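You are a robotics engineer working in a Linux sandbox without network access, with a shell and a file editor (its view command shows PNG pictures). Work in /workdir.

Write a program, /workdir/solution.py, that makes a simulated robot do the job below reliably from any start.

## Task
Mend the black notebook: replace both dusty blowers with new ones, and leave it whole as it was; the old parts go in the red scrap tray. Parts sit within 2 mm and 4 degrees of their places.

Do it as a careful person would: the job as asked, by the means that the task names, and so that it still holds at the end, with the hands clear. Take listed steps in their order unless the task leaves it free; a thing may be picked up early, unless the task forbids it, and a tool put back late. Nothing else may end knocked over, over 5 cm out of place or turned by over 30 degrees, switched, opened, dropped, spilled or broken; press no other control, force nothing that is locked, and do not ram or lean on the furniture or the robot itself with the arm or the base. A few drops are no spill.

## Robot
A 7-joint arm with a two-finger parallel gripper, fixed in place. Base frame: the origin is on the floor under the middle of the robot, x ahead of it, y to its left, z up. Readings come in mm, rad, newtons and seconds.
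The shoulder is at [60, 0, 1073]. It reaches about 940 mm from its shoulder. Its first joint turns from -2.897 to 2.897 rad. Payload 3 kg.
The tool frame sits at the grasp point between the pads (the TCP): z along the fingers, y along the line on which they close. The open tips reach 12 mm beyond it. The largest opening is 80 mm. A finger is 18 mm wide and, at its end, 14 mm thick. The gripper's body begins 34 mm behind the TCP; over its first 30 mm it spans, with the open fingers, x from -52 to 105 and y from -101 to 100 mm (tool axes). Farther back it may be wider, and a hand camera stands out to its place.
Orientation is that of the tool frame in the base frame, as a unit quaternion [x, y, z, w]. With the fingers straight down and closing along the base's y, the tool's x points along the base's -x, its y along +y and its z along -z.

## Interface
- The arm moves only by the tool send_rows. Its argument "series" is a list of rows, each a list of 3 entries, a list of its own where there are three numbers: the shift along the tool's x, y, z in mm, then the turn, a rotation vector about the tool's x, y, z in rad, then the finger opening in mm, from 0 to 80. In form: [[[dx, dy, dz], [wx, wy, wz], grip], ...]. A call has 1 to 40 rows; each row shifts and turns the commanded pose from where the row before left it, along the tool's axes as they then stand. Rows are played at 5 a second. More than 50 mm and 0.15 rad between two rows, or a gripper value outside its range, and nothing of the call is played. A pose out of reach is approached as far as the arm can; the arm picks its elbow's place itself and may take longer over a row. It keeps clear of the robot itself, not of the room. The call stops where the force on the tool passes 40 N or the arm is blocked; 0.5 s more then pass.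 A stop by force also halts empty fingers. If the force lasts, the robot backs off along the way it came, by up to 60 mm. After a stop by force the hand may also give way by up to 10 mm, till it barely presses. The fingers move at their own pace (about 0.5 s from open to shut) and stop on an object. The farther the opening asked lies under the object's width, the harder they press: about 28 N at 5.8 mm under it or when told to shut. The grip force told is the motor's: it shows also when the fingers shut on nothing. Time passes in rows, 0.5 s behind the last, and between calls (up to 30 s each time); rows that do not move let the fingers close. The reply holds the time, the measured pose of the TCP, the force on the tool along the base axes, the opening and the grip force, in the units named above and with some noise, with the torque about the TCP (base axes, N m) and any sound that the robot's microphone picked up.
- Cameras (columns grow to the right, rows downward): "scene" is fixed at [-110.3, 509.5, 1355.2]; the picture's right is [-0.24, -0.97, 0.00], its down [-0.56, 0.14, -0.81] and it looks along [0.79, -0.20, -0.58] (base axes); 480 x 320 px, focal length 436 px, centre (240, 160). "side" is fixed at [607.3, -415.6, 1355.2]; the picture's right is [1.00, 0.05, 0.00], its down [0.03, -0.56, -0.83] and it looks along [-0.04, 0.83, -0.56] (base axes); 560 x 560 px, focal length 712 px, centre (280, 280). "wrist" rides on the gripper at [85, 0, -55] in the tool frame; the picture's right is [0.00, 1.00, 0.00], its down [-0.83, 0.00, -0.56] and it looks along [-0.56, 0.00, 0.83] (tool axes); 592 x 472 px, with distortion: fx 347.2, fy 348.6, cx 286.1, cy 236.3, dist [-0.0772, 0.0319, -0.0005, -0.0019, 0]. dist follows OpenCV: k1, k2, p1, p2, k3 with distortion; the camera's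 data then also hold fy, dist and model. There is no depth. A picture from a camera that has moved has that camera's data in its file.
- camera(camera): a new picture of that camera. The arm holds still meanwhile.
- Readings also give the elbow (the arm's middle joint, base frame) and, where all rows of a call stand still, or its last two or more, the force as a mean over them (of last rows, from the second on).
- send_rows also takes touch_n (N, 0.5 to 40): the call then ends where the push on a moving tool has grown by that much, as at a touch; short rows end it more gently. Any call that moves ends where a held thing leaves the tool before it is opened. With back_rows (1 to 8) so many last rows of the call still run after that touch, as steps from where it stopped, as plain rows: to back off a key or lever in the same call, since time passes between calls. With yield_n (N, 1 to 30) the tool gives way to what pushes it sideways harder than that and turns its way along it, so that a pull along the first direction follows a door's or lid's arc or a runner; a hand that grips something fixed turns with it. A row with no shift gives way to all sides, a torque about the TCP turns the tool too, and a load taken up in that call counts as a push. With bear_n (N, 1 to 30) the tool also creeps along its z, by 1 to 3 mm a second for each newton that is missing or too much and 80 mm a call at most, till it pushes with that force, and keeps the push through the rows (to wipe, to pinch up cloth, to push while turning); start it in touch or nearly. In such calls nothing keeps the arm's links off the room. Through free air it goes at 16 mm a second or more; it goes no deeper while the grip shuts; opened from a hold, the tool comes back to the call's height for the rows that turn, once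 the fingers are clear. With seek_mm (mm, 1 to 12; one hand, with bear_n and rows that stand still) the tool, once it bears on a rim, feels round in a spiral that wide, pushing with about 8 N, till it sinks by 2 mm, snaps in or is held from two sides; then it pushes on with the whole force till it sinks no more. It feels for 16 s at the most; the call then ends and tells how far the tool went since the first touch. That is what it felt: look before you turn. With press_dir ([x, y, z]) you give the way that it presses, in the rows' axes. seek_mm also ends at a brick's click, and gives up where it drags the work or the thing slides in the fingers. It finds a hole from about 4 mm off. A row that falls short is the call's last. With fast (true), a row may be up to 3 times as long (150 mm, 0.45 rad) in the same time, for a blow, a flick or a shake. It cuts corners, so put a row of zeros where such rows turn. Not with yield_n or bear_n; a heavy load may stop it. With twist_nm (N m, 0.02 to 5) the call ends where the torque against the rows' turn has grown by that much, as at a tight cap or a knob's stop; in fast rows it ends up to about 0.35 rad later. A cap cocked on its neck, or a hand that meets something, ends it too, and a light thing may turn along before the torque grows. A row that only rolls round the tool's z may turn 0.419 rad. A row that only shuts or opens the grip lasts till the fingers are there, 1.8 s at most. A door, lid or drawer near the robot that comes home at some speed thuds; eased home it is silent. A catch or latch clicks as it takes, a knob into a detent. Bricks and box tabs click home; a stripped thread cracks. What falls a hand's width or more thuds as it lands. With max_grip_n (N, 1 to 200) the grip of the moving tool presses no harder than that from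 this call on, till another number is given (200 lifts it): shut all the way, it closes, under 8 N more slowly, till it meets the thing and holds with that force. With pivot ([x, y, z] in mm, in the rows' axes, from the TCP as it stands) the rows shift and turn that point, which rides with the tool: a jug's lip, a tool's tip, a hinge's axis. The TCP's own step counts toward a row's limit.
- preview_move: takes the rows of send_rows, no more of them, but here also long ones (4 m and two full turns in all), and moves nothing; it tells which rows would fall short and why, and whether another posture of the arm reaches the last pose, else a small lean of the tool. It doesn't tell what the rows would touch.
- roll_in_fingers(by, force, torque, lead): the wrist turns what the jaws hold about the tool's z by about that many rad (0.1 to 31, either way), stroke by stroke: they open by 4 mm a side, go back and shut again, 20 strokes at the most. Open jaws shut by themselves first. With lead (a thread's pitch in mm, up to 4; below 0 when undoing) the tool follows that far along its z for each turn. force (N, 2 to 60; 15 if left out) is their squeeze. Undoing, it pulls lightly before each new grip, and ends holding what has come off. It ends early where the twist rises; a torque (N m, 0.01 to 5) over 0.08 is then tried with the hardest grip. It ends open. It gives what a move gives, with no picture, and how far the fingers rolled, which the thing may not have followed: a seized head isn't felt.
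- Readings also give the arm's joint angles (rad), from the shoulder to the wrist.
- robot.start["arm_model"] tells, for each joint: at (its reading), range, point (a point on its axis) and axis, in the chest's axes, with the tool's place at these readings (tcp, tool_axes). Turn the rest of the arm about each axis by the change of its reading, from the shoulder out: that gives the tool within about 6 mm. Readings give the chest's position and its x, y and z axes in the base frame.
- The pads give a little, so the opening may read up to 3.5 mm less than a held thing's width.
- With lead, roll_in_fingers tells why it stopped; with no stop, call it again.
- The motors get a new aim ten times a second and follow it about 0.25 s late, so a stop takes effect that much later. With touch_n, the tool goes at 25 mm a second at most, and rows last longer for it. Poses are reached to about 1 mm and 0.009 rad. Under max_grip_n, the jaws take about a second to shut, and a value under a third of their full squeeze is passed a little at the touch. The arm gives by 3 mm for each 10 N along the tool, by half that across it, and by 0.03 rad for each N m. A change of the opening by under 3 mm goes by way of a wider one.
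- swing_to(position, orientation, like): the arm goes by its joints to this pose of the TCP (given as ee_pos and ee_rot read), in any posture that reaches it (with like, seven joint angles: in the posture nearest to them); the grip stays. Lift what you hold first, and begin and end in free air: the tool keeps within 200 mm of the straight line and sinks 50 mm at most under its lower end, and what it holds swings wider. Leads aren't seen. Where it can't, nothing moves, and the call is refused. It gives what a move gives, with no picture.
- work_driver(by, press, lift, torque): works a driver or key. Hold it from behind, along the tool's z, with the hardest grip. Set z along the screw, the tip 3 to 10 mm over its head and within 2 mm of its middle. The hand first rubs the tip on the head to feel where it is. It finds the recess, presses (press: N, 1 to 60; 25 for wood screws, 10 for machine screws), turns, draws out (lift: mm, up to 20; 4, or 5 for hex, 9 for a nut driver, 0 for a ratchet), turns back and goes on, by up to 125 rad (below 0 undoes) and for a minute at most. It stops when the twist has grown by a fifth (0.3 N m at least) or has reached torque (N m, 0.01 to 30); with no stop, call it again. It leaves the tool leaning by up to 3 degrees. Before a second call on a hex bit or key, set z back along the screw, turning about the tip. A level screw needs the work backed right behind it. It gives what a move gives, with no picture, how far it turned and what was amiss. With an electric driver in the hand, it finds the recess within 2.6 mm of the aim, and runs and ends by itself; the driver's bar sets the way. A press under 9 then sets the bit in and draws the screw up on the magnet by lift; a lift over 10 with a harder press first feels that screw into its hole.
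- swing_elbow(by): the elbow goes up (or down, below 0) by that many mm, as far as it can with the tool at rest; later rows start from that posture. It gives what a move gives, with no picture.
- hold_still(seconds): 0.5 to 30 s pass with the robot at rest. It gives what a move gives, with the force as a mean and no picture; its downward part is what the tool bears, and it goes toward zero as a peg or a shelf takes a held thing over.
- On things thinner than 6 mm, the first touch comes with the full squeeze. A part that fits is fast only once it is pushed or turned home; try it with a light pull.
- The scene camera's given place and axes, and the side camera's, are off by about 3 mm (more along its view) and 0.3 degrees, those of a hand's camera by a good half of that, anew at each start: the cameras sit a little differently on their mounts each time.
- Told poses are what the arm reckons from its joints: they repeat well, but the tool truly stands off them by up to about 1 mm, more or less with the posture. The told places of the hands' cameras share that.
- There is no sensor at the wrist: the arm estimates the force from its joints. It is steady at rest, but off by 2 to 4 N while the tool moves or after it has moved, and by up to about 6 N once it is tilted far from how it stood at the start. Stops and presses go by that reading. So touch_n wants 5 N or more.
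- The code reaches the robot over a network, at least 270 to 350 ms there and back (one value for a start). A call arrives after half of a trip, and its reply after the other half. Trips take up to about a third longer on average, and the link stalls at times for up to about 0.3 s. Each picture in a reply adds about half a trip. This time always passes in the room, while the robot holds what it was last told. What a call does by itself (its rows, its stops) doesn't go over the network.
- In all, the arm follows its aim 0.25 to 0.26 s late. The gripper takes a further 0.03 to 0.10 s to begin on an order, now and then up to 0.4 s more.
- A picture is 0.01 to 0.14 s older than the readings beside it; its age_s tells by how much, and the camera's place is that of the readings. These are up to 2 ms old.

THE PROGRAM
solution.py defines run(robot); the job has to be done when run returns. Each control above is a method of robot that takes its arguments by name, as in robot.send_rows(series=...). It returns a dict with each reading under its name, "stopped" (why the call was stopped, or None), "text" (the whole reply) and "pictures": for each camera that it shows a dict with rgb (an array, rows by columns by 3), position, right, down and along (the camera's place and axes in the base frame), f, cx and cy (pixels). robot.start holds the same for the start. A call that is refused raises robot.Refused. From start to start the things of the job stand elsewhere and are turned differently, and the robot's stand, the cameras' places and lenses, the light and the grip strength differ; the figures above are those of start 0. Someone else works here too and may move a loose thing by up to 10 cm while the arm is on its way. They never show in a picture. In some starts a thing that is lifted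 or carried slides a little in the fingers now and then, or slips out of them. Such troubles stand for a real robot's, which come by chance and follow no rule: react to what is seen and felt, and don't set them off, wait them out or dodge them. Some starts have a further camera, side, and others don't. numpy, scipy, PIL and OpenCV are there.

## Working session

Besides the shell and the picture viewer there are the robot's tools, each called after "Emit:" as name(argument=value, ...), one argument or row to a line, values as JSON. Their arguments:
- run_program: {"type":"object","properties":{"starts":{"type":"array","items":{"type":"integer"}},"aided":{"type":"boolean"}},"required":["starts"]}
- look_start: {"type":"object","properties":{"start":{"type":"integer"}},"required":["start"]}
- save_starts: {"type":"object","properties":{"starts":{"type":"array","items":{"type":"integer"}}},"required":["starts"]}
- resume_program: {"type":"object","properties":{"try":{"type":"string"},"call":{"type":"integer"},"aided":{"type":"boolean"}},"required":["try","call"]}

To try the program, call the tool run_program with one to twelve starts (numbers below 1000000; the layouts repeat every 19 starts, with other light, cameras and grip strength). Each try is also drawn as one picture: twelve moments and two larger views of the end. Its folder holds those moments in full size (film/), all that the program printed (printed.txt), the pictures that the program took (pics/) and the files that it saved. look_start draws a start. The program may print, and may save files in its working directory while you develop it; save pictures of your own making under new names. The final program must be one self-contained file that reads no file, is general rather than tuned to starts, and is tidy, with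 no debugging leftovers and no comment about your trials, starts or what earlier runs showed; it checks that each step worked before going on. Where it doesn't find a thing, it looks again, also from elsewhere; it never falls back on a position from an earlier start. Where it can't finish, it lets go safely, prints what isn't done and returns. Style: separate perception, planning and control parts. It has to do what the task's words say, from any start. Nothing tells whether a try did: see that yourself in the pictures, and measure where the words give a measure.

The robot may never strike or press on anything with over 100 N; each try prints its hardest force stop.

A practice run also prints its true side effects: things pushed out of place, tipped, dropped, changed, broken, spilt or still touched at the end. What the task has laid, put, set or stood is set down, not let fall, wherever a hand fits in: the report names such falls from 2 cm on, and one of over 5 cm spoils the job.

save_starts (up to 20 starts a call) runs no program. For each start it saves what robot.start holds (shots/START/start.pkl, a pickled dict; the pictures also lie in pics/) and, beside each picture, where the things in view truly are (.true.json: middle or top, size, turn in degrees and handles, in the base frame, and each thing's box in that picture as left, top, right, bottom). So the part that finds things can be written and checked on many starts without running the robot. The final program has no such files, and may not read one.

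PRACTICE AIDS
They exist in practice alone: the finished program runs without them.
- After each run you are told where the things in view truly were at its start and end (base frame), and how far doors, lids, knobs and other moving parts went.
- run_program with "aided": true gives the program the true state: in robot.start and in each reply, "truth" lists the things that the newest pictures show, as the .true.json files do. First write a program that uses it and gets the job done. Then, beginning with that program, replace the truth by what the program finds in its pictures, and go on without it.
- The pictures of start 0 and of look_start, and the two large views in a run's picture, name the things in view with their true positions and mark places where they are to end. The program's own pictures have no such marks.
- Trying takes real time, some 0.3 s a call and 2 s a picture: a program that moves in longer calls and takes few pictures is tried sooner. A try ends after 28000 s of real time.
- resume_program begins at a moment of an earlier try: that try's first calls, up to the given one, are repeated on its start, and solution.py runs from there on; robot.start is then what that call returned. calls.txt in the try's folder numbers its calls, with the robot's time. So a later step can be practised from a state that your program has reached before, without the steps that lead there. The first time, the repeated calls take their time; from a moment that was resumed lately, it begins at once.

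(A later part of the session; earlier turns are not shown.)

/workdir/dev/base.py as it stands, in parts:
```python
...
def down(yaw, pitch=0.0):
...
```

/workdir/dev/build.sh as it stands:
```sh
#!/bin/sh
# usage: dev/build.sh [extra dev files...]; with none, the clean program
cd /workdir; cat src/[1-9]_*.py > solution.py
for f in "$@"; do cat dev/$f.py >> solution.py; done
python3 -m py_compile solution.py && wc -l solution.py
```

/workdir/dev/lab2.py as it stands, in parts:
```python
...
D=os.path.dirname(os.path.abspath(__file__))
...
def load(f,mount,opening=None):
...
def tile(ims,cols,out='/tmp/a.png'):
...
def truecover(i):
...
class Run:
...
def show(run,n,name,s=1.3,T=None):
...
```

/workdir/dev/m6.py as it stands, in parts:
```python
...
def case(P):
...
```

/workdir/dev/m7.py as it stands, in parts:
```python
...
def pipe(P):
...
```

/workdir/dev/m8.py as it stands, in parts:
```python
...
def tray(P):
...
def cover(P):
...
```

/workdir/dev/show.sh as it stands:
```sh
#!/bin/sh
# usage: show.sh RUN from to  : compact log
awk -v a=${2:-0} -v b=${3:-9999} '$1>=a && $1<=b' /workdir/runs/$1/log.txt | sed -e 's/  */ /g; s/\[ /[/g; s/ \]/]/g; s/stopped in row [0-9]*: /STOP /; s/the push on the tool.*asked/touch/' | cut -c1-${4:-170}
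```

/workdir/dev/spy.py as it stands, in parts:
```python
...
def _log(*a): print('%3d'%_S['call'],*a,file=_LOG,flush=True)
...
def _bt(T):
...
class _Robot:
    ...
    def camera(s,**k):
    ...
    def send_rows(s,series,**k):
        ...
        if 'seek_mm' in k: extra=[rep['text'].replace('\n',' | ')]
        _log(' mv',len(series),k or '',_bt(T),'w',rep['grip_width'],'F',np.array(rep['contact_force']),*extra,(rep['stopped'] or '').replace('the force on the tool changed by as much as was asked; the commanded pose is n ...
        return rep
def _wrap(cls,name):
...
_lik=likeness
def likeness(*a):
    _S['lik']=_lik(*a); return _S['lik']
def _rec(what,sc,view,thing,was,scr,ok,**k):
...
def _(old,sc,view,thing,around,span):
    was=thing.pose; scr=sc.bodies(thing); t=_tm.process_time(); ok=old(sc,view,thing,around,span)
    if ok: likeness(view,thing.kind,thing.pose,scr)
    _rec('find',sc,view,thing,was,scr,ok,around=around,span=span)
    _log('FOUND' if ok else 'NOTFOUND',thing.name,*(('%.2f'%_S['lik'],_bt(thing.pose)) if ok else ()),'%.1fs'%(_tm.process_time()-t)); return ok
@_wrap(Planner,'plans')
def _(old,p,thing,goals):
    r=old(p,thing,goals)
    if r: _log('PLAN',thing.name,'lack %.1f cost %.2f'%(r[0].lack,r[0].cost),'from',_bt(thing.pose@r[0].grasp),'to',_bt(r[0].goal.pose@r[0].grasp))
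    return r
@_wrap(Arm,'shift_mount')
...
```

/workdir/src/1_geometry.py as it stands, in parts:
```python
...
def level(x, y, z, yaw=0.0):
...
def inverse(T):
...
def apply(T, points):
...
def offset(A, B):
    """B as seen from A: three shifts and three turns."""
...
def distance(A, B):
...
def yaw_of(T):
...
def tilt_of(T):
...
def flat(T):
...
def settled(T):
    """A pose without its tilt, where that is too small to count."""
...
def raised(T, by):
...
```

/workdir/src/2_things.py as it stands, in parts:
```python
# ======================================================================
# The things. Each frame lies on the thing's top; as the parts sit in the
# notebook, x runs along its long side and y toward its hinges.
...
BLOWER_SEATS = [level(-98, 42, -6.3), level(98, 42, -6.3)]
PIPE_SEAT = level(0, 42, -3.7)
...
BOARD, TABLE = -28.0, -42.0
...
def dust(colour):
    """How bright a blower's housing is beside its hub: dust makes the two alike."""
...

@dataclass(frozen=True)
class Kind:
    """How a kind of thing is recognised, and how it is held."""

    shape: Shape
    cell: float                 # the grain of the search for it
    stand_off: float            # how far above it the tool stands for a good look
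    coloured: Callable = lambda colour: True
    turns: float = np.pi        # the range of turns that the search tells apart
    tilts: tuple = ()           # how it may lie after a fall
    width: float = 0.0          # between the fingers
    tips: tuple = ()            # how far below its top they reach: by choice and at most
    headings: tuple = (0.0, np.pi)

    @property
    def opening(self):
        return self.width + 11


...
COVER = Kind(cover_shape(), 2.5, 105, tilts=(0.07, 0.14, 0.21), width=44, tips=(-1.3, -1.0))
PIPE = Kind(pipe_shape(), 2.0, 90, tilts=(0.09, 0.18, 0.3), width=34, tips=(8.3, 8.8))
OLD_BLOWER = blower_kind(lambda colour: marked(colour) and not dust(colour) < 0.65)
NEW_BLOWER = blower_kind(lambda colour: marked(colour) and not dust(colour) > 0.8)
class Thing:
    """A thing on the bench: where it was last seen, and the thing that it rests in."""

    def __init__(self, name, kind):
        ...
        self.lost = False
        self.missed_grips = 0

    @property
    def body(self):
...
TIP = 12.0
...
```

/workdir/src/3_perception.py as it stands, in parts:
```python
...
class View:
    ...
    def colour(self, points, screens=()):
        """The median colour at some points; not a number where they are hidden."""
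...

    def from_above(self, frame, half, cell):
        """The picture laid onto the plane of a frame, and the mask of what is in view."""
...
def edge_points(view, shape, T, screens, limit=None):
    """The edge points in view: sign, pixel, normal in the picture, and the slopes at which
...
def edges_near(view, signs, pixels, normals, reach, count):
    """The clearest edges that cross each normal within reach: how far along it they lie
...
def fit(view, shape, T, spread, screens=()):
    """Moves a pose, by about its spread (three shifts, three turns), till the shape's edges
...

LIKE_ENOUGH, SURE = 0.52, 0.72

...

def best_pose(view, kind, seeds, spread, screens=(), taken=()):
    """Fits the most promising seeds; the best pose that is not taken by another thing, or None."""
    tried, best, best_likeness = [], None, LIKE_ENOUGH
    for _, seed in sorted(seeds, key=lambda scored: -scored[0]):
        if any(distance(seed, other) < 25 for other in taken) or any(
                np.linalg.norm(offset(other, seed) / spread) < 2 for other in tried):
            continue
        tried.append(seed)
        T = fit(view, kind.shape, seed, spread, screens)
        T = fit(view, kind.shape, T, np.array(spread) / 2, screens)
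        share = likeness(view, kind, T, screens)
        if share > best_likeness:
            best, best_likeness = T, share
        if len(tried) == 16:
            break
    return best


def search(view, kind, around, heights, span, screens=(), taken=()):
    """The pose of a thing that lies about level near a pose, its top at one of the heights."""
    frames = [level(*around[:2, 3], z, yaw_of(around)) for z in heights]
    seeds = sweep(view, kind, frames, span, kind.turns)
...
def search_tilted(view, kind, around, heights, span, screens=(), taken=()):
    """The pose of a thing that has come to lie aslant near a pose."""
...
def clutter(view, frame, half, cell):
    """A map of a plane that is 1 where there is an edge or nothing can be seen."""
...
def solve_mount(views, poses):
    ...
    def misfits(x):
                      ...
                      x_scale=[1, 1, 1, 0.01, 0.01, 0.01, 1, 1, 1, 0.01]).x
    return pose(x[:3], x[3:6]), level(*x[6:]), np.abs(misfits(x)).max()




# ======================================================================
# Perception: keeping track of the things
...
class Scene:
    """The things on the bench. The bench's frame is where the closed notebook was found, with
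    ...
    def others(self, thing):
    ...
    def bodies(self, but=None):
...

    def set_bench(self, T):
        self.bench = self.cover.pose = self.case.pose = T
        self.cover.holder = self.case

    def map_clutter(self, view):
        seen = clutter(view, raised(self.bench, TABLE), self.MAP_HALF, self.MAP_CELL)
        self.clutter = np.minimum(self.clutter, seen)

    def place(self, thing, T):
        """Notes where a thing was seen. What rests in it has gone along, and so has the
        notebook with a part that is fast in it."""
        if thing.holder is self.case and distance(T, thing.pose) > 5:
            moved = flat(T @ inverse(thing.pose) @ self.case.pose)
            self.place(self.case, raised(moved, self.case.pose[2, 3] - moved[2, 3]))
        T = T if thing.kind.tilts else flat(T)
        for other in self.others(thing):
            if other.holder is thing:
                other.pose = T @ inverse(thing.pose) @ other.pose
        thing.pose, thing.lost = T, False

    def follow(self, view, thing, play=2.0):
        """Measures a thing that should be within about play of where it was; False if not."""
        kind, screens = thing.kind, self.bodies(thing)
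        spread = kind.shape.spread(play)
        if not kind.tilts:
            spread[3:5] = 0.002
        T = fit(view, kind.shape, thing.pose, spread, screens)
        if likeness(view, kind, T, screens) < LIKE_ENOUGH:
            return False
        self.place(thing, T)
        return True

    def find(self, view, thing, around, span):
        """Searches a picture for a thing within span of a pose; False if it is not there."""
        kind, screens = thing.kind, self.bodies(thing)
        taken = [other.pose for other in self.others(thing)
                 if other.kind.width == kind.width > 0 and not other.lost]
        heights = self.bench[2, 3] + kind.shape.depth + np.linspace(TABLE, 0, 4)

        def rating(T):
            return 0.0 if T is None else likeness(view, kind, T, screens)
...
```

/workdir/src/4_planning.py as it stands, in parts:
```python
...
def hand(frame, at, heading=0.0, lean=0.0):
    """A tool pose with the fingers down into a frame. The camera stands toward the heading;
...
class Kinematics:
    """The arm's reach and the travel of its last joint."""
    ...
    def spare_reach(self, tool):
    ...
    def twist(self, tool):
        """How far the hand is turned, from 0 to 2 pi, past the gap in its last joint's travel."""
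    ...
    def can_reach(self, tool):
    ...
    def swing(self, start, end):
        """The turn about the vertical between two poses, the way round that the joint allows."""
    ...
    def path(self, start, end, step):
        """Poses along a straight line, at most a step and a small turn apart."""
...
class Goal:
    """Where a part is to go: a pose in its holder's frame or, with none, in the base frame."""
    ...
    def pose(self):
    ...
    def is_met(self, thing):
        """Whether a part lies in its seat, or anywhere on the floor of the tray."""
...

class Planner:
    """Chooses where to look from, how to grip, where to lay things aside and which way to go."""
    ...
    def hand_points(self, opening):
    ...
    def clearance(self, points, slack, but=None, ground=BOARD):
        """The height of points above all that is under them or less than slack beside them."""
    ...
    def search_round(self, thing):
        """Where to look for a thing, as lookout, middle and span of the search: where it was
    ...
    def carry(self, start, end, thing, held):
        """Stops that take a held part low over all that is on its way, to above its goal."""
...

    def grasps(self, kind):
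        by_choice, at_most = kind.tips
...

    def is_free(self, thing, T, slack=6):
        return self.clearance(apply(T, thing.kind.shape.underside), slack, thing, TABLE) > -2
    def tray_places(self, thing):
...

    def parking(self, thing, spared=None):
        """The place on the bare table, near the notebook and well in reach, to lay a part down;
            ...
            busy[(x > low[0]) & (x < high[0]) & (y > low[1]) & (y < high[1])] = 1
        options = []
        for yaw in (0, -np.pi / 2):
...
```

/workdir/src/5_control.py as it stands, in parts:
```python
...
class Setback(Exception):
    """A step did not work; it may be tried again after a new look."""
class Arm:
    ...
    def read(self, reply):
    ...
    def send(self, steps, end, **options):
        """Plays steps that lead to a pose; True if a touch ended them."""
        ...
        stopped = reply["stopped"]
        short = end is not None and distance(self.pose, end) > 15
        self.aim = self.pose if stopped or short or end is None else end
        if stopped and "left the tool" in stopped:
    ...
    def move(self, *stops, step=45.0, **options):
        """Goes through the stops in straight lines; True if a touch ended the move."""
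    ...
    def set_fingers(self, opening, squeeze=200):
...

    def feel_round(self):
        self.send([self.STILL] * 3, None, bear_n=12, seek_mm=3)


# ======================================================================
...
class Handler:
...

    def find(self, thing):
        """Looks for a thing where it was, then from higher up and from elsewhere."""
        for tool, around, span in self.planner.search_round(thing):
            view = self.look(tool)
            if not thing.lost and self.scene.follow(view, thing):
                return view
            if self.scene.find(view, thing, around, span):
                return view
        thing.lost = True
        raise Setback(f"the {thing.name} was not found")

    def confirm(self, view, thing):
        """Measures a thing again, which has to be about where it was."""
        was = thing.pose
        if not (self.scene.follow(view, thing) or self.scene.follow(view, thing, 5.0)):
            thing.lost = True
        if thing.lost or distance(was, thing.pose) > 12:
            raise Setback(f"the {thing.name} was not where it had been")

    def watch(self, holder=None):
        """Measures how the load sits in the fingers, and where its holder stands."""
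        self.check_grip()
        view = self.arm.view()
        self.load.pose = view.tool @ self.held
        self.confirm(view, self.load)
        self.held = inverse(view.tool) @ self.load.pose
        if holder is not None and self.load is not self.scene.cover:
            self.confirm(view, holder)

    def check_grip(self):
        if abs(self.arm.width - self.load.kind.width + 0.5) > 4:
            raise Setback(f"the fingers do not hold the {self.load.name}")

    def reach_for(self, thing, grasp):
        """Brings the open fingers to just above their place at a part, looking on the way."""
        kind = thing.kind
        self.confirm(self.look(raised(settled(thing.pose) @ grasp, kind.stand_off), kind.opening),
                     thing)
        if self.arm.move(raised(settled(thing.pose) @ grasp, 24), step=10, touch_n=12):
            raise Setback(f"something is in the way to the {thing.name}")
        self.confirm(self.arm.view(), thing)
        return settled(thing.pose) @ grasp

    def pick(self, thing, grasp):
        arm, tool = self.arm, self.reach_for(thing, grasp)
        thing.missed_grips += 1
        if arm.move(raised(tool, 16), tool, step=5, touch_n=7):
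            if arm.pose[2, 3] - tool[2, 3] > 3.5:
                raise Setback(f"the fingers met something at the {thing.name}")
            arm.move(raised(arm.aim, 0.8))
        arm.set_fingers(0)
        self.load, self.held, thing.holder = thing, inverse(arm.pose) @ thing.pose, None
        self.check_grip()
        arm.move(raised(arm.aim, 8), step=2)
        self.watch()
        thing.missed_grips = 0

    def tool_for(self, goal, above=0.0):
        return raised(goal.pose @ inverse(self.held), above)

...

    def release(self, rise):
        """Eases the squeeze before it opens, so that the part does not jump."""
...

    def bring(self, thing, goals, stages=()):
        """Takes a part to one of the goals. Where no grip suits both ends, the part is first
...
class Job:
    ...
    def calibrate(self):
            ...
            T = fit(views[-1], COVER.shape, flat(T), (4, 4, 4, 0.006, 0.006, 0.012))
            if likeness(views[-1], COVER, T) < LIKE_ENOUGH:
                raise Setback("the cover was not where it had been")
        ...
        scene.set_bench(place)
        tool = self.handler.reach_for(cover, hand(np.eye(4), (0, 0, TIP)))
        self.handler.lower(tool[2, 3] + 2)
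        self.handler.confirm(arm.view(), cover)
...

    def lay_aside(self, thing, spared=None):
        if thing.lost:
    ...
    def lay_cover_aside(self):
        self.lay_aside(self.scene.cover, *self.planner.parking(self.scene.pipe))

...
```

```bash
cd /workdir; python3 - <<'E'
def edit(f,pairs):
    s=open(f).read()
    for a,b in pairs:
        assert s.count(a)==1,(f,a,s.count(a))
        s=s.replace(a,b)
    open(f,'w').write(s)
def between(f,a,b,new):
    s=open(f).read(); i=s.index(a); j=s.index(b,i) if b else len(s)
    open(f,'w').write(s[:i]+new+s[j:])

edit('src/2_things.py',[
("return self.width + 11","return self.width + 7"),
("not dust(colour) < 0.65","not dust(colour) < 0.55"),
("        self.missed_grips = 0\n","        self.failed_grasps = []\n"),
('''"""A thing on the bench: where it was last seen, and the thing that it rests in."""''','''"""A thing on the bench: where it was last seen, and the thing that it goes along with."""'''),
])

f='src/3_perception.py'
between(f,'def likeness(','LIKE_ENOUGH, SURE','''def likeness(view, shape, T, screens=(), both_ways=False):
    """The share of a shape's edges in view that the picture bears out at this pose. It is low
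    where the edges of one direction disagree, and zero where too few show; with both_ways,
    edges of both directions have to show."""
    *points, slopes = edge_points(view, shape, T, screens)
    crosswise = np.abs(slopes[:, 0]) > np.abs(slopes[:, 1])
    groups = [group for group in (crosswise, ~crosswise) if group.sum() >= 20]
    if len(slopes) < 70 or (both_ways and len(groups) < 2):
        return 0.0
    ways, clears = edges_near(view, *points, 2.0, 2)
    borne = (clears * np.exp(-0.5 * ways ** 2)).max(axis=1)
    return min(borne.mean(), *(borne[group].mean() + 0.2 for group in groups))


def recognition(view, kind, T, screens=()):
    """The likeness of a thing that has turned up at a new pose, if its colours are right."""
    if T is None or not kind.coloured(lambda own: view.colour(apply(T, own), screens)):
        return 0.0
    return likeness(view, kind.shape, T, screens, both_ways=True)


''')
between(f,'def best_pose(','def search(','''def best_pose(view, kind, seeds, spread, screens=(), taken=()):
    """Fits the most promising seeds; the best pose that is not taken by another thing, or None."""
    def is_taken(T):
        return any(distance(T, other) < 25 for other in taken)

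    tried, best, best_share = [], None, LIKE_ENOUGH
    for _, seed in sorted(seeds, key=lambda scored: -scored[0]):
        if is_taken(seed) or any(np.linalg.norm(offset(old, seed) / spread) < 2 for old in tried):
            continue
        tried.append(seed)
        T = fit(view, kind.shape, seed, spread, screens)
        T = fit(view, kind.shape, T, np.array(spread) / 2, screens)
        share = recognition(view, kind, T, screens)
        if share > best_share and not is_taken(T):
            best, best_share = T, share
        if len(tried) == 16:
            break
    return best


''')
edit(f,[("np.abs(misfits(x)).max()\n\n\n\n\n","np.abs(misfits(x)).max()\n\n\n"),
('''    def from_above(self''','''    def grazes(self, T):
        """Whether the top of a thing at this pose is seen too flatly to be measured."""
        eye = apply(inverse(T), self.camera[:3, 3])
        return eye[2] < 0.35 * np.hypot(*eye[:2])

    def from_above(self''')])
between(f,'    def set_bench(',None,'''    def set_bench(self, T):
        """The notebook is closed, so it goes wherever its cover is seen."""
        self.bench = self.cover.pose = self.case.pose = T
        self.case.holder = self.cover

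    def map_clutter(self, view):
        seen = clutter(view, raised(self.bench, TABLE), self.MAP_HALF, self.MAP_CELL)
        self.clutter = np.minimum(self.clutter, seen)

    def detach(self, thing):
        for other in self.things:
            if other is thing or other.holder is thing:
                other.holder = None

    def place(self, thing, T):
        """Notes where a thing was seen; what it holds has gone along."""
        T = T if thing.kind.tilts else flat(T)
        for other in self.others(thing):
            if other.holder is thing:
                other.pose = T @ inverse(thing.pose) @ other.pose
        if thing.pose is not None and distance(T, thing.pose) > 12:
            thing.failed_grasps = []
        thing.pose, thing.lost = T, False

    def follow(self, view, thing, play=2.0):
        """Measures a thing that should be within about play of where it was; False if not."""
        shape, screens = thing.kind.shape, self.bodies(thing)
        spread = shape.spread(play)
        if not thing.kind.tilts:
            spread[3:5] = 0.002
        T = fit(view, shape, thing.pose, spread, screens)
        if likeness(view, shape, T, screens) < LIKE_ENOUGH:
            return False
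        self.place(thing, T)
        return True

    def find(self, view, thing, around, span):
        """Searches a picture for a thing within span of a pose; False if it is not there."""
        kind, screens = thing.kind, self.bodies(thing)
        taken = [other.pose for other in self.others(thing)
                 if other.kind.width == kind.width > 0 and not other.lost]
        heights = self.bench[2, 3] + kind.shape.depth + np.linspace(TABLE, 0, 4)
        rating = partial(recognition, view, kind, screens=screens)
        T = search(view, kind, around, heights, span, screens, taken)
        if kind.tilts and thing.pose is not None and rating(T) < SURE:
            aslant = search_tilted(view, kind, around, heights[1:], 60, screens, taken)
            T = max(T, aslant, key=rating)
        if T is not None:
            self.place(thing, T)
        return T is not None

''')

f='src/4_planning.py'
between(f,'@dataclass\nclass Plan:','class Planner','''@dataclass
class Plan:
    """The tool's pose in a part's frame, the part's goal, and by how much the hand would be
    short of room or reach."""

    grasp: np.ndarray
    goal: Goal
    cost: float
    lack: float = 0.0

    @property
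    def total(self):
        return self.cost + 0.5 * self.lack


''')
between(f,'    def grasps(','    def is_free(','''    def grasps(self, thing):
        """The ways to grip a part, each with a cost for a shallow grip and for its failures."""
        by_choice, at_most = thing.kind.tips
        for heading, lean, less in product(thing.kind.headings, self.LEANS, (0, 2.5)):
            depth = min(by_choice, at_most - 9 * abs(np.sin(lean))) - less
            grasp = hand(np.eye(4), (0, 0, -depth), heading, lean) @ level(0, 0, -TIP)
            failures = sum(abs(grasp[:3, 1] @ failed[:3, 1]) + np.allclose(grasp, failed)
                           + np.allclose(grasp[:3, :3], failed[:3, :3])
                           for failed in thing.failed_grasps)
            yield grasp, 0.12 * less + 0.15 * failures

    def lack(self, thing, tool):
        """By how much the open hand at a part is short of reach, or of room beside the part."""
        if not self.kinematics.can_reach(tool):
            return 100 + max(0, -self.kinematics.spare_reach(tool))
        points = apply(tool, self.hand_points(thing.kind.opening))
        return (max(0, -self.clearance(points, 1.5, thing, TABLE))
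                + max(0, 3 - self.clearance(apply(tool, self.BODY_POINTS), 4.0, thing)))

    def plan(self, thing, goals, origin=None):
        """The best way to take a part to one of the goals, from where it is or from an origin."""
        kinematics, origin = self.kinematics, settled(thing.pose) if origin is None else origin
        free = [goal for goal in goals if goal.is_seat or self.is_free(thing, goal.pose)] or goals
        plans = []
        for (grasp, cost), goal in product(self.grasps(thing), free):
            ends = origin @ grasp, goal.pose @ grasp
            cost += sum(tilt_of(T) + 0.05 * abs(kinematics.twist(T) - np.pi) for T in ends)
            cost += 0.15 * abs(kinematics.swing(*ends)) + 0.0005 * distance(*ends)
            plans.append(Plan(grasp, goal, cost, 20 * (goal.is_seat and tilt_of(ends[1]) > 0.2)))
        best = None
        for plan in sorted(plans, key=lambda plan: plan.total):
            if best is not None and plan.total >= best.total:
                break
            plan.lack += sum(self.lack(thing, T @ plan.grasp) for T in (origin, plan.goal.pose))
            if best is None or plan.total < best.total:
                best = plan
        return best

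    def detour(self, thing, goals, stands):
        """Where no grip suits both a part and its goals: places at which it can be gripped anew."""
        lack = self.plan(thing, goals).lack
        if lack < 1:
            return []
        stages = [stage for stage in [*stands, *self.parking(thing)]
                  if self.is_free(thing, stage.pose) and self.plan(thing, goals, stage.pose).lack < 1]
        return stages if stages and self.plan(thing, stages).lack < lack - 1 else []

''')
between(f,'    def parking(','        options = []','''    def parking(self, thing, spared=()):
        """The place on the bare table, near the notebook and well in reach, to lay a part down,
        if there is one; not at the goals that are spared for the heat pipe."""
        scene, shape = self.scene, thing.kind.shape
        cell, (half_x, half_y) = scene.MAP_CELL, scene.MAP_HALF
        y, x = np.mgrid[-half_y:half_y + 1:cell, -half_x:half_x + 1:cell]
        busy = scene.clutter.copy()
        for T, kind in [*((other.pose, other.kind) for other in scene.others(thing)),
                        *((goal.pose, PIPE) for goal in spared)]:
            points = apply(inverse(scene.bench) @ T, kind.shape.underside)
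            low, high = points.min(axis=0) - 20, points.max(axis=0) + 20
            busy[(x > low[0]) & (x < high[0]) & (y > low[1]) & (y < high[1])] = 1
''')

f='src/5_control.py'
edit(f,[('''
    def feel_round(self):
        self.send([self.STILL] * 3, None, bear_n=12, seek_mm=3)
''',''),
("        short = end is not None and distance(self.pose, end) > 15\n        self.aim = self.pose if stopped or short or end is None else end",
 "        short = distance(self.pose, end) > 15\n        self.aim = self.pose if stopped or short else end"),
("likeness(views[-1], COVER, T)","likeness(views[-1], COVER.shape, T)"),
("""        tool = self.handler.reach_for(cover, hand(np.eye(4), (0, 0, TIP)))
""","""        on_plate = hand(np.eye(4), (0, 0, TIP))
        self.handler.hover(cover, on_plate)
        tool = self.handler.close_in(cover, on_plate)
"""),
("def lay_aside(self, thing, spared=None)","def lay_aside(self, thing, spared=())"),
("*self.planner.parking(self.scene.pipe))","self.planner.parking(self.scene.pipe))"),
])
between(f,'    def find(self, thing):','    def confirm(','''    def find(self, thing):
        """Looks for a thing in its holder, where it was, from higher up and from elsewhere."""
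        if thing.lost and thing.holder is not None:
            view = self.find(thing.holder)
            if self.scene.follow(view, thing):
                return view
            thing.holder = None
        for tool, around, span in self.planner.search_round(thing):
            view = self.look(tool)
            if not thing.lost and self.scene.follow(view, thing):
                return view
            if self.scene.find(view, thing, around, span):
                return view
        thing.lost = True
        raise Setback(f"the {thing.name} was not found")

''')
between(f,'    def watch(','    def release(','''    def watch(self, holder=None):
        """Measures how the load sits in the fingers, and where its holder stands."""
        self.check_grip()
        view = self.arm.view()
        self.load.pose = view.tool @ self.held
        if not view.grazes(self.load.pose):
            self.confirm(view, self.load)
            self.held = inverse(view.tool) @ self.load.pose
        if holder is not None and self.load is not self.scene.cover:
            self.confirm(view, holder)

    def check_grip(self):
        if abs(self.arm.width - self.load.kind.width + 0.5) > 4:
            raise Setback(f"the fingers do not hold the {self.load.name}")

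    def hover(self, thing, grasp):
        """Measures a part from above its grip."""
        tool = raised(settled(thing.pose) @ grasp, thing.kind.stand_off)
        self.confirm(self.look(tool, thing.kind.opening), thing)

    def close_in(self, thing, grasp):
        """Measures a part again from just above its grip; the tool's pose for that grip."""
        if self.arm.move(raised(settled(thing.pose) @ grasp, 24), step=10, touch_n=12):
            raise Setback(f"something is in the way to the {thing.name}")
        self.confirm(self.arm.view(), thing)
        return settled(thing.pose) @ grasp

    def pick(self, thing, grasp):
        arm, tool = self.arm, self.close_in(thing, grasp)
        if arm.move(raised(tool, 16), tool, step=5, touch_n=7):
            if arm.pose[2, 3] - tool[2, 3] > 3.5:
                raise Setback(f"the fingers met something at the {thing.name}")
            arm.move(raised(arm.aim, 0.8))
        arm.set_fingers(0)
        self.load, self.held = thing, inverse(arm.pose) @ thing.pose
        self.check_grip()
        self.scene.detach(thing)
        arm.move(raised(arm.aim, 8), step=2)
        self.watch()

    def tool_for(self, goal, above=0.0, aside=(0, 0)):
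        return raised(goal.pose @ level(*aside, 0) @ inverse(self.held), above)

    def put(self, goal):
        """Carries the load to its goal, sets it down, lets it go and sees that it lies there."""
        thing, arm = self.load, self.arm
        arm.move(*self.planner.carry(arm.aim, self.tool_for(goal), thing, self.held), step=18)
        self.watch(goal.holder)
        end = self.tool_for(goal)
        arm.move(raised(end, max(8, arm.aim[2, 3] - end[2, 3])))
        if goal.is_seat:
            self.seat(goal)
        else:
            self.lower(end[2, 3])
        self.release(thing.kind.stand_off)
        self.confirm(arm.view(), thing)
        if not goal.is_met(thing):
            raise Setback(f"the {thing.name} does not lie where it should")

    def lower(self, height):
        """Goes down till the load rests. A touch above the expected height is tried again."""
        for force in (6, 10):
            aim = self.arm.aim
            self.arm.move(raised(aim, height - 12 - aim[2, 3]), step=3, touch_n=force)
            if self.arm.pose[2, 3] < height + 3:
                break

    def seat(self, goal):
        """Lowers the load into its seat, in a light grip that lets it settle. If it catches on
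        the seat's edge, it is lifted and tried a little to the side."""
        arm = self.arm
        arm.snapped = False
        arm.move(self.tool_for(goal, 8), step=4, touch_n=8)
        arm.set_fingers(0, squeeze=12)
        for aside in ((0, 0), (0, -0.5), (0.8, -0.3), (-0.8, -0.3), (0, 0.7), (0, -1.3)):
            self.watch(goal.holder)
            arm.move(*(self.tool_for(goal, above, aside) for above in (7, -6)), step=2, touch_n=7)
            if arm.snapped or arm.pose[2, 3] < self.tool_for(goal, 1.2)[2, 3]:
                return
            arm.move(raised(arm.aim, 6), step=2)
        raise Setback(f"the {self.load.name} did not go into its seat")

    def push_home(self, thing, grasp):
        """Presses with both fingertips on a part that lies loose in its seat, till it snaps."""
        arm, tool = self.arm, flat(thing.pose) @ grasp
        arm.set_fingers(thing.kind.width - 14)
        arm.move(raised(tool, 25))
        self.lower(tool[2, 3] + 7)
        for depth in (3, 6):
            if not arm.snapped:
                arm.press(depth)
        arm.move(raised(arm.aim, 20), step=7)
        if not arm.snapped:
            raise Setback(f"the {thing.name} did not snap into its seat")

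''')
between(f,'    def bring(self','# ======================================================================\n# Control: the job','''    def bring(self, thing, goals, stands=()):
        """Takes a part to one of the goals, if need be by way of a place where it is gripped anew."""
        for lost in (goals[0].holder, thing):
            if lost is not None and lost.lost:
                self.find(lost)
        stages = self.planner.detour(thing, goals, stands)
        if stages:
            self.carry_out(thing, stages)
        self.carry_out(thing, goals)

    def carry_out(self, thing, goals):
        """One grip and one set-down. The plan is made anew if a close look speaks against it."""
        plan = self.planner.plan(thing, goals)
        try:
            self.hover(thing, plan.grasp)
            if self.planner.lack(thing, settled(thing.pose) @ plan.grasp) > plan.lack + 0.5:
                plan = self.planner.plan(thing, goals)
                self.hover(thing, plan.grasp)
            self.pick(thing, plan.grasp)
        except Setback:
            thing.failed_grasps.append(plan.grasp)
            raise
        thing.failed_grasps = []
        self.put(plan.goal)
        if plan.goal.is_seat and not self.arm.snapped:
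            self.push_home(thing, plan.grasp)
        thing.holder = plan.goal.holder


''')

edit('dev/spy.py',[
("def likeness(*a):\n    _S['lik']=_lik(*a)","def likeness(*a,**k):\n    _S['lik']=_lik(*a,**k)"),
("likeness(view,thing.kind,thing.pose,scr)","likeness(view,thing.kind.shape,thing.pose,scr)"),
("""@_wrap(Planner,'plans')
def _(old,p,thing,goals):
    r=old(p,thing,goals)
    if r: _log('PLAN',thing.name,'lack %.1f cost %.2f'%(r[0].lack,r[0].cost),'from',_bt(thing.pose@r[0].grasp),'to',_bt(r[0].goal.pose@r[0].grasp))
""","""@_wrap(Planner,'plan')
def _(old,p,thing,goals,origin=None):
    t=_tm.process_time(); r=old(p,thing,goals,origin)
    _log('PLAN',thing.name,'lack %.1f cost %.2f'%(r.lack,r.cost),'from',_bt((thing.pose if origin is None else origin)@r.grasp),'to',_bt(r.goal.pose@r.grasp),'%.1fs'%(_tm.process_time()-t))
"""),
("'F',np.array(rep['contact_force']),*extra","'F',np.array(rep['contact_force']),*extra"),
])
E
dev/build.sh spy
```

```text
1551 solution.py
```

```bash
cd /workdir; cat > dev/t6.py <<'E'
from lab2 import *
def scene_for(i):
    st=pickle.load(open('shots/%d/start.pkl'%i,'rb')); K=Kinematics(st); B=truecover(i)
    if apply(inverse(B),K.shoulder)[1]>0: B=B@level(0,0,0,np.pi)
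    s=Scene(); s.set_bench(B); p=Planner(s,K)
    y,x=np.mgrid[-200:201:5,-700:701:5]; s.clutter=1.0-((x>-665)&(x<-183)&(y>-180)&(y<88))
    s.tray.pose=B@level(*((281,-49) if i==15 else (290,-75)),-3.6)
    for b,x in zip(s.new,(240,340)): b.pose=B@level(x,60,-11.4)
    return s,p,B
def f(B,T): D=inverse(B)@T; return '(%.0f %.0f %.1f h%.0f l%.0f)'%(*D[:3,3],np.degrees(yaw_of(D)),np.degrees(tilt_of(D)))
if __name__=='__main__':
  for i in map(int,sys.argv[1:]):
    s,p,B=scene_for(i); stands=[Goal(b.pose) for b in s.new]; out=[]; t=time.time()
    def go(th,goals,stands=()):
        st=p.detour(th,goals,stands)
        for g in ([st] if st else [])+[goals]:
            pl=p.plan(th,g); out.append('%s %s>%s%s'%(th.name[:3],f(B,th.pose@pl.grasp),f(B,pl.goal.pose@pl.grasp),' LACK %.1f'%pl.lack if pl.lack>0.05 else '')); s.detach(th); th.pose=pl.goal.pose
    go(s.cover,p.parking(s.cover,p.parking(s.pipe)))
    for th,seat in zip([s.pipe,*s.old],[PIPE_SEAT,*BLOWER_SEATS]): th.pose=B@seat
    go(s.pipe,p.parking(s.pipe))
    for b in s.old: go(b,p.tray_places(b))
    for b,seat in zip(s.new,BLOWER_SEATS): go(b,[Goal(seat,s.case)],stands)
    go(s.pipe,[Goal(PIPE_SEAT,s.case)]); go(s.cover,[Goal(np.eye(4),s.case)])
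    print(i,'%.1fs'%(time.time()-t),*out,sep='\n   ')
E
python3 dev/t6.py 1 3 15 16
```

```text
1
   1.7s
   cov (0 0 13.3 h0 l0)>(-510 -40 -25.7 h0 l0)
   hea (0 42 0.0 h0 l0)>(-244 -40 -24.8 h-90 l0)
   dus (-98 42 -0.9 h0 l0)>(248 -75 -7.2 h0 l0)
   dus (98 42 -0.9 h0 l0)>(332 -75 -7.2 h0 l0)
   new (240 60 -6.0 h0 l0)>(-98 42 -0.9 h0 l0)
   new (340 56 -6.7 h-90 l20)>(240 56 -6.7 h-90 l20)
   new (240 60 -6.0 h0 l0)>(98 42 -0.9 h0 l0)
   hea (-244 -40 -24.8 h-90 l0)>(0 42 0.0 h0 l0)
   cov (-510 -40 -25.7 h0 l0)>(0 0 13.3 h0 l0)
3
   0.5s
   cov (0 0 13.3 h0 l0)>(-510 -40 -25.7 h0 l0)
   hea (-0 42 0.0 h0 l0)>(-244 -40 -24.8 h-90 l0)
   dus (-98 42 -0.9 h0 l0)>(248 -75 -7.2 h0 l0)
   dus (98 42 -0.9 h0 l0)>(332 -75 -7.2 h0 l0)
   new (240 60 -6.0 h0 l0)>(-98 42 -0.9 h0 l0)
   new (340 60 -6.0 h0 l0)>(98 42 -0.9 h0 l0)
   hea (-244 -40 -24.8 h-90 l0)>(-0 42 0.0 h0 l0)
   cov (-510 -40 -25.7 h0 l0)>(0 0 13.3 h0 l0)
15
   0.5s
   cov (0 0 13.3 h0 l0)>(-510 -40 -25.7 h0 l0)
   hea (0 42 0.0 h0 l0)>(-244 -40 -24.8 h-90 l0)
   dus (-98 42 -0.9 h0 l0)>(239 -49 -7.2 h0 l0)
   dus (98 42 -0.9 h0 l0)>(323 -49 -7.2 h0 l0)
   new (240 60 -6.0 h0 l0)>(-98 42 -0.9 h0 l0)
   new (340 60 -6.0 h0 l0)>(98 42 -0.9 h0 l0)
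   hea (-244 -40 -24.8 h-90 l0)>(0 42 0.0 h0 l0)
   cov (-510 -40 -25.7 h0 l0)>(0 0 13.3 h0 l0)
16
   2.9s
   cov (0 0 13.3 h0 l0)>(-510 -40 -25.7 h0 l0)
   hea (0 42 0.0 h0 l0)>(-244 -40 -24.8 h-90 l0)
   dus (-98 42 -0.9 h0 l0)>(248 -75 -7.2 h0 l0)
   dus (98 42 -0.9 h0 l0)>(332 -75 -7.2 h0 l0)
   new (238 60 -6.2 h0 l10)>(-100 42 -1.1 h0 l10)
   new (340 54 -4.2 h-90 l30)>(-310 14 -23.8 h-90 l30) LACK 28.2
   new (-310 20 -25.6 h0 l0)>(98 42 -0.9 h0 l0)
   hea (-244 -40 -24.8 h-90 l0)>(0 42 0.0 h0 l0)
   cov (-510 -40 -25.7 h0 l0)>(0 0 13.3 h0 l0)
```

```bash
cd /workdir; dev/show.sh 014_start16 98 146 150; grep -A12 -i "side effect" runs/014_start16/*.txt | head -30
```

```text
 98 mv 1 [331.5 -74.4 59.6 0.5 0.4] w 64.7 F [0.8 -0.4 -1.5] 
 99 SEE dusty blower 0.88 [331.9 -74.4 -12.2 0.2 0.7] d [-0.1 0.2 -0.2 -14.9 -5.2 0.7] dust 0.83
 99 STEP fit_blower t=199
 99 PLAN new blower lack 0.0 cost 0.62 from [238.2 58.4 -3. -0.4 11.2] to [-100.2 42.1 -1. -0. 10.]
100 mv 5 [238.9 58.9 61.7 -0.6 10.1] w 64.7 F [2.2 -0.2 -0.3] 
101 SEE new blower 0.90 [240.1 60. -11.6 0.1 0.5] d [-0.5 1.7 -3.3 3.7 27.7 10.4] dust 0.78
102 mv 5 {'touch_n': 12} [237.8 60.7 17.1 -0.2 10.] w 64.7 F [1.4 0.2 0.] 
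103 SEE new blower 0.92 [239.9 60.3 -11.6 0.1 0.5] d [-0.2 0.3 -0. -1.1 -2.9 -0.9] dust 0.28
104 mv 6 {'touch_n': 7} [238.1 61. -6.3 -0.2 10.] w 64.7 F [0.3 -0.1 0.2] 
105 mv 3 {'max_grip_n': 200} [238.1 60.9 -6.3 -0.2 10.] w 53.1 F [0.3 -0.2 0.3] 
106 mv 4 [237.8 61.5 2.1 -0.2 10.] w 53.1 F [-0.1 -1.1 -1.2] 
107 SEE new blower 0.86 [239.3 61.2 -3.3 0. 0.3] d [0.2 -0. 0.3 10.8 0.7 -2.3] dust 0.37
108 mv 26 [-99.8 43.2 8. 0.1 10.3] w 53.1 F [2.1 -0.2 -0.6] 
109 SEE new blower 0.87 [-97.6 42.2 2.9 0. 0.] d [-0. 0. -0. 1.9 0.7 -1.2] dust 0.31
109 SEE notebook 0.81 [0.1 -0.1 0.6 0.1 0.] d [0.2 -0.2 0.5 0. 0. 1.7] 
110 mv 1 [-99.6 43.1 7.6 -0. 10.2] w 53.1 F [2.3 -0.9 -0.6] 
111 mv 1 {'touch_n': 8} [-99.6 43.1 7.6 -0. 10.2] w 53.1 F [2.1 -0.7 -0.6] 
112 SEE new blower 0.87 [-97.5 42.2 2.9 -0. 0.1] d [0. -0. 0. 0.8 -0.2 -0.2] dust 0.30
112 SEE notebook 0.80 [0.1 -0.1 0.6 0.1 0.] d [0. 0. -0.1 0. 0. -0.1] 
113 mv 8 {'touch_n': 7} [-100.1 42.3 -1.4 0.1 10.1] w 53.1 F [2.1 -1.5 0.5] heard: snap STOP the force on the tool changed by as much as was asked; th
114 mv 3 {'max_grip_n': 10} [-100.1 42.3 -1.4 0.1 10.1] w 53.5 F [1.8 -1.6 -0.5] 
115 mv 3 {'max_grip_n': 3} [-100.1 42.3 -1.4 0.1 10.1] w 53.8 F [1.5 -1.7 -0.5] 
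116 mv 3 {'max_grip_n': 200} [-100.1 42.3 -1.4 0.1 10.1] w 65.0 F [1.5 -1.8 -0.7] 
117 mv 3 [-99.5 42.1 18.3 0.1 10.1] w 65.0 F [0.2 -1.3 -2.6] 
118 mv 1 [-99.7 40.9 62.9 0.1 10.1] w 65.0 F [0.6 -1.7 -1.7] 
119 SEE new blower 0.89 [-98. 41.7 -6.3 0.4 1.1] d [0.1 0.1 0.1 -16.2 2.2 6.3] dust 0.25
119 STEP fit_blower t=231
119 PLAN new blower lack 66.3 cost 1.20 from [339.7 53.8 -5.4 -90. 29.7] to [98. 36. -1.1 -89.9 30.]
120 mv 18 [340. 55.4 60.2 -90.5 30.1] w 65.0 F [3. -3. -3.1] 
121 SEE new blower 0.83 [339.6 59.7 -11.1 0.1 0.3] d [-0.3 -0. -1. 6.4 12.3 11.1] dust 0.34
122 mv 5 {'touch_n': 12} [339.4 54.9 17.8 -90. 30.] w 65.0 F [3.1 -0.3 -1.4] 
123 SEE new blower 0.79 [339.9 59.7 -11.5 0.1 0.2] d [0.3 -0. -0.4 0.3 1.8 0.9] dust 0.45
124 mv 6 {'touch_n': 7} [339.2 54.8 -7. -90. 30.] w 65.0 F [2.6 0. -2.1] 
125 mv 3 {'max_grip_n': 200} [339.2 54.6 -7.2 -90. 29.8] w 53.5 F [2.8 -0.7 -2.4] 
126 mv 4 [339.3 54.8 1.3 -90. 29.8] w 53.5 F [2.5 -0.2 -3.2] 
127 NOT new blower 0.00 [339.4 60. -2.8 0.1 0.3] d [0. 0. 0. 0. 0. 0.] 
127 NOT new blower 0.00 [339.4 60. -2.8 0.1 0.3] d [0. 0. 0. 0. 0. 0.] 
127 SETBACK the new blower was not where it had been
128 mv 3 {'max_grip_n': 200} [339.1 54.9 1.2 -90. 29.8] w 53.5 F [2.4 -0.2 -2.9] 
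129 mv 14 {'touch_n': 6} [339.3 55. -7.2 -90. 29.8] w 53.5 F [2.3 -2.6 -1.1] STOP the force on the tool changed by as much as was asked; the commanded
130 mv 11 {'touch_n': 10} [339.6 55.1 -7.3 -89.9 30.] w 53.5 F [3. -2.4 -1.1] STOP the force on the tool changed by as much as was asked; the commande
131 mv 3 {'max_grip_n': 10} [339.8 55.2 -7.2 -90.2 29.9] w 53.8 F [3.8 -1.9 0.6] 
132 mv 3 {'max_grip_n': 3} [339.3 54.8 -7.4 -90.2 29.9] w 53.8 F [4.1 -2.3 -1.2] 
133 mv 3 {'max_grip_n': 200} [339.3 54.8 -7.4 -90.2 29.9] w 65.0 F [4.4 -2.2 -1.8] 
134 mv 3 [339.3 54.6 12.1 -90.2 29.9] w 65.0 F [2. -1. -3.5] 
135 mv 1 [339.3 55. 31.7 -90.1 29.8] w 65.0 F [2.3 -0.9 -2.5] 
136 mv 5 [307.9 10.1 100.4 -90. 0.5] w 79.9 F [1.4 -1.6 -3.] 
137 FOUND new blower 0.91 [339.4 60.2 -11.2 -0.3 0.9] 2.3s
137 PLAN new blower lack 68.5 cost 1.20 from [339.3 54.2 -6.6 -89.8 30.4] to [98. 36. -1.1 -89.9 30.]
138 mv 5 [338.8 54.8 58.4 -89.9 29.7] w 65.0 F [3.8 -0.5 -0.7] 
139 SEE new blower 0.84 [339.5 59.7 -11.3 -0.1 0.3] d [0.1 -0.5 -0. -6. 9.7 2.9] dust 0.32
140 mv 5 {'touch_n': 12} [338.5 54.2 16.8 -90.2 30.1] w 65.0 F [1.6 -0.5 -0.6] 
141 SEE new blower 0.78 [339.5 59.4 -11.3 -0. 0.3] d [0. -0.3 -0.1 0.7 -0.5 1.2] dust 0.46
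142 mv 6 {'touch_n': 7} [339.3 54. -7. -90.2 30.1] w 65.0 F [2.7 -1.1 -0.6] 
143 mv 3 {'max_grip_n': 200} [339.2 54. -7.4 -90.2 30.1] w 53.5 F [2.5 -1.1 -1.2] 
144 mv 4 [339. 54.2 0.5 -90.2 30.1] w 53.5 F [2.6 -2. -2.6] 
145 NOT new blower 0.00 [339.3 59.5 -3.2 0. 0.4] d [0. 0. 0. 0. 0. 0.] 
145 NOT new blower 0.00 [339.3 59.5 -3.2 0. 0.4] d [0. 0. 0. 0. 0. 0.] 
145 SETBACK the new blower was not where it had been
146 mv 3 {'max_grip_n': 200} [338.9 54.3 0.4 -90.2 30.1] w 53.5 F [2.7 -1.7 -2.7] 
```

```bash
cd /workdir; cat > /tmp/v.py <<'E'
import sys; sys.path.insert(0,'dev')
from t6 import *
s,p,B=scene_for(3)
g=p.parking(s.pipe); print(f(B,g[0].pose)); print(f(B,p.parking(s.cover,g)[0].pose))
s,p,B=scene_for(16)
b=s.new[1]; s.detach(s.cover); s.cover.pose=B@level(-440,-40,-39); s.new[0].pose=B@BLOWER_SEATS[0]
for h in (0,180,90,-90):
  for l in (20,25,30,35,40,45,50,-20,-25,-30):
    for off in (0,-12):
      t=hand(b.pose,(0,0,-5),np.radians(h),0)@level(off*np.sign(l),0,0)@pose(turn=(0,np.radians(l),0))@level(0,0,-12)
      if p.kinematics.spare_reach(t)>5: print(h,l,off,'spare %.0f twist %.2f'%(p.kinematics.spare_reach(t),p.kinematics.twist(t)),'lack %.1f'%p.lack(b,t))
E
python3 /tmp/v.py
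```

```text
(-320 -54 -28.5 h0 l0)
(-510 -40 -39.0 h0 l0)
0 30 -12 spare 6 twist 4.49 lack 100.0
0 35 -12 spare 10 twist 4.49 lack 100.0
0 40 0 spare 8 twist 4.50 lack 100.0
0 40 -12 spare 13 twist 4.49 lack 2.9
0 45 0 spare 10 twist 4.50 lack 100.0
0 45 -12 spare 15 twist 4.48 lack 7.8
0 50 0 spare 12 twist 4.50 lack 100.0
0 50 -12 spare 16 twist 4.48 lack 12.8
180 -30 -12 spare 6 twist 1.35 lack 100.0
90 20 0 spare 9 twist 6.08 lack 100.0
90 20 -12 spare 18 twist 6.09 lack 100.0
90 25 0 spare 18 twist 6.08 lack 100.0
90 25 -12 spare 28 twist 6.09 lack 100.0
90 30 0 spare 26 twist 6.08 lack 100.0
90 30 -12 spare 36 twist 6.09 lack 100.0
90 35 0 spare 33 twist 6.08 lack 100.0
90 35 -12 spare 42 twist 6.09 lack 100.0
90 40 0 spare 38 twist 6.08 lack 100.0
90 40 -12 spare 47 twist 6.09 lack 100.0
90 45 0 spare 42 twist 6.08 lack 100.0
90 45 -12 spare 51 twist 6.09 lack 100.0
90 50 0 spare 45 twist 6.08 lack 100.0
90 50 -12 spare 54 twist 6.09 lack 100.0
-90 -20 0 spare 9 twist 2.94 lack 100.0
-90 -20 -12 spare 18 twist 2.94 lack 0.0
-90 -25 0 spare 18 twist 2.94 lack 0.0
-90 -25 -12 spare 28 twist 2.95 lack 0.0
-90 -30 0 spare 26 twist 2.94 lack 0.0
-90 -30 -12 spare 36 twist 2.95 lack 0.0
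```

```bash
cd /workdir; ls runs/014_start16 runs/014_start16/film; cat runs/014_start16/calls.txt | sed -n 120,130p | cut -c1-100; cat > /tmp/v.py <<'E'
import sys; sys.path.insert(0,'dev')
from lab2 import *
r=Run('014_start16')
tile([show(r,123,'new',1.2),show(r,127,'new',1.2)],2)
E
python3 /tmp/v.py
```

```text
runs/014_start16:
calls.txt
film
film.png
log.txt
pics
printed.txt
rec.pkl
solution.py

runs/014_start16/film:
00_0s.png
01_25s.png
02_54s.png
03_75s.png
04_95s.png
05_124s.png
06_142s.png
07_168s.png
08_199s.png
09_238s.png
10_283s.png
11_323s.png
120 238.1 s send_rows
121 238.5 s camera
122 241.2 s send_rows
123 241.6 s camera
124 244.0 s send_rows
125 245.7 s send_rows
126 247.4 s send_rows
127 247.7 s camera
128 249.5 s send_rows
129 251.5 s send_rows
130 253.1 s send_rows
```

View /tmp/a.png

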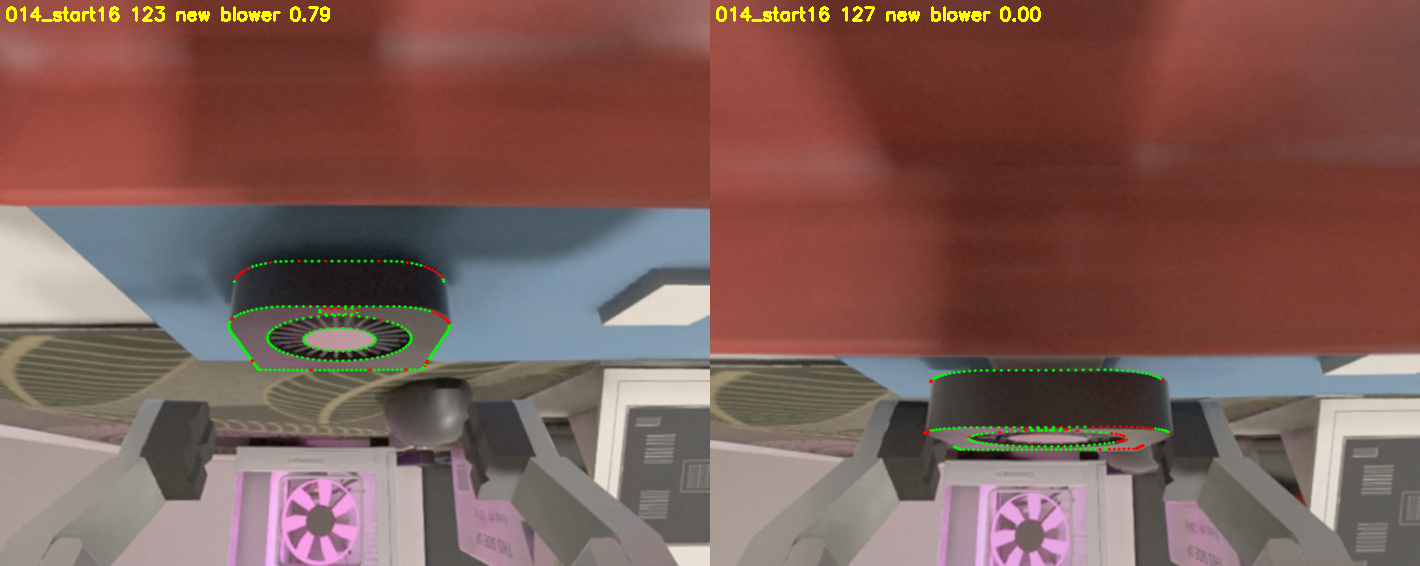

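```bash
cd /workdir; python3 - <<'E'
f='src/4_planning.py'; s=open(f).read()
a='''        """The ways to grip a part, each with a cost for a shallow grip and for its failures."""
'''
b='''        """The ways to grip a part, each with a cost for a shallow grip and for its failures.
        A leaning hand, which is short of reach, grips the part on its near side."""
'''
assert a in s; s=s.replace(a,b)
a='''            grasp = hand(np.eye(4), (0, 0, -depth), heading, lean) @ level(0, 0, -TIP)
'''
b='''            tips = (np.clip(-35 * np.sin(lean), -12, 12), 0, -depth)
            grasp = hand(level(0, 0, 0, heading), tips, 0, lean) @ level(0, 0, -TIP)
'''
assert a in s; s=s.replace(a,b)
open(f,'w').write(s)
E
python3 dev/t6.py 1 11 12 16 | grep -v -e cov -e hea; python3 dev/t6.py 0 2 4 5 6 7 8 9 10 13 14 17 18 | grep -e LACK -e "l[1-9]"; dev/build.sh spy
```

```text
1
   1.4s
   dus (-98 42 -0.9 h0 l0)>(248 -75 -7.2 h0 l0)
   dus (98 42 -0.9 h0 l0)>(332 -75 -7.2 h0 l0)
   new (240 60 -6.0 h0 l0)>(-98 42 -0.9 h0 l0)
   new (340 44 -6.7 h-90 l20)>(240 44 -6.7 h-90 l20)
   new (240 60 -6.0 h0 l0)>(98 42 -0.9 h0 l0)
11
   0.6s
   dus (-98 42 -0.9 h0 l0)>(248 -75 -7.2 h0 l0)
   dus (98 42 -0.9 h0 l0)>(332 -75 -7.2 h0 l0)
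   new (240 60 -6.0 h0 l0)>(-98 42 -0.9 h0 l0)
   new (332 60 -6.2 h0 l10)>(90 42 -1.1 h0 l10)
12
   0.5s
   dus (-98 42 -0.9 h0 l0)>(248 -75 -7.2 h0 l0)
   dus (98 42 -0.9 h0 l0)>(332 -75 -7.2 h0 l0)
   new (240 60 -6.0 h0 l0)>(-98 42 -0.9 h0 l0)
   new (340 60 -6.0 h0 l0)>(98 42 -0.9 h0 l0)
16
   2.0s
   dus (-98 42 -0.9 h0 l0)>(248 -75 -7.2 h0 l0)
   dus (98 42 -0.9 h0 l0)>(332 -75 -7.2 h0 l0)
   new (232 60 -6.2 h0 l10)>(-106 42 -1.1 h0 l10)
   new (340 44 -6.7 h-90 l20)>(240 44 -6.7 h-90 l20)
   new (232 60 -6.2 h0 l10)>(90 42 -1.1 h0 l10)
   new (340 44 -6.7 h-90 l20)>(240 44 -6.7 h-90 l20)
1553 solution.py
```

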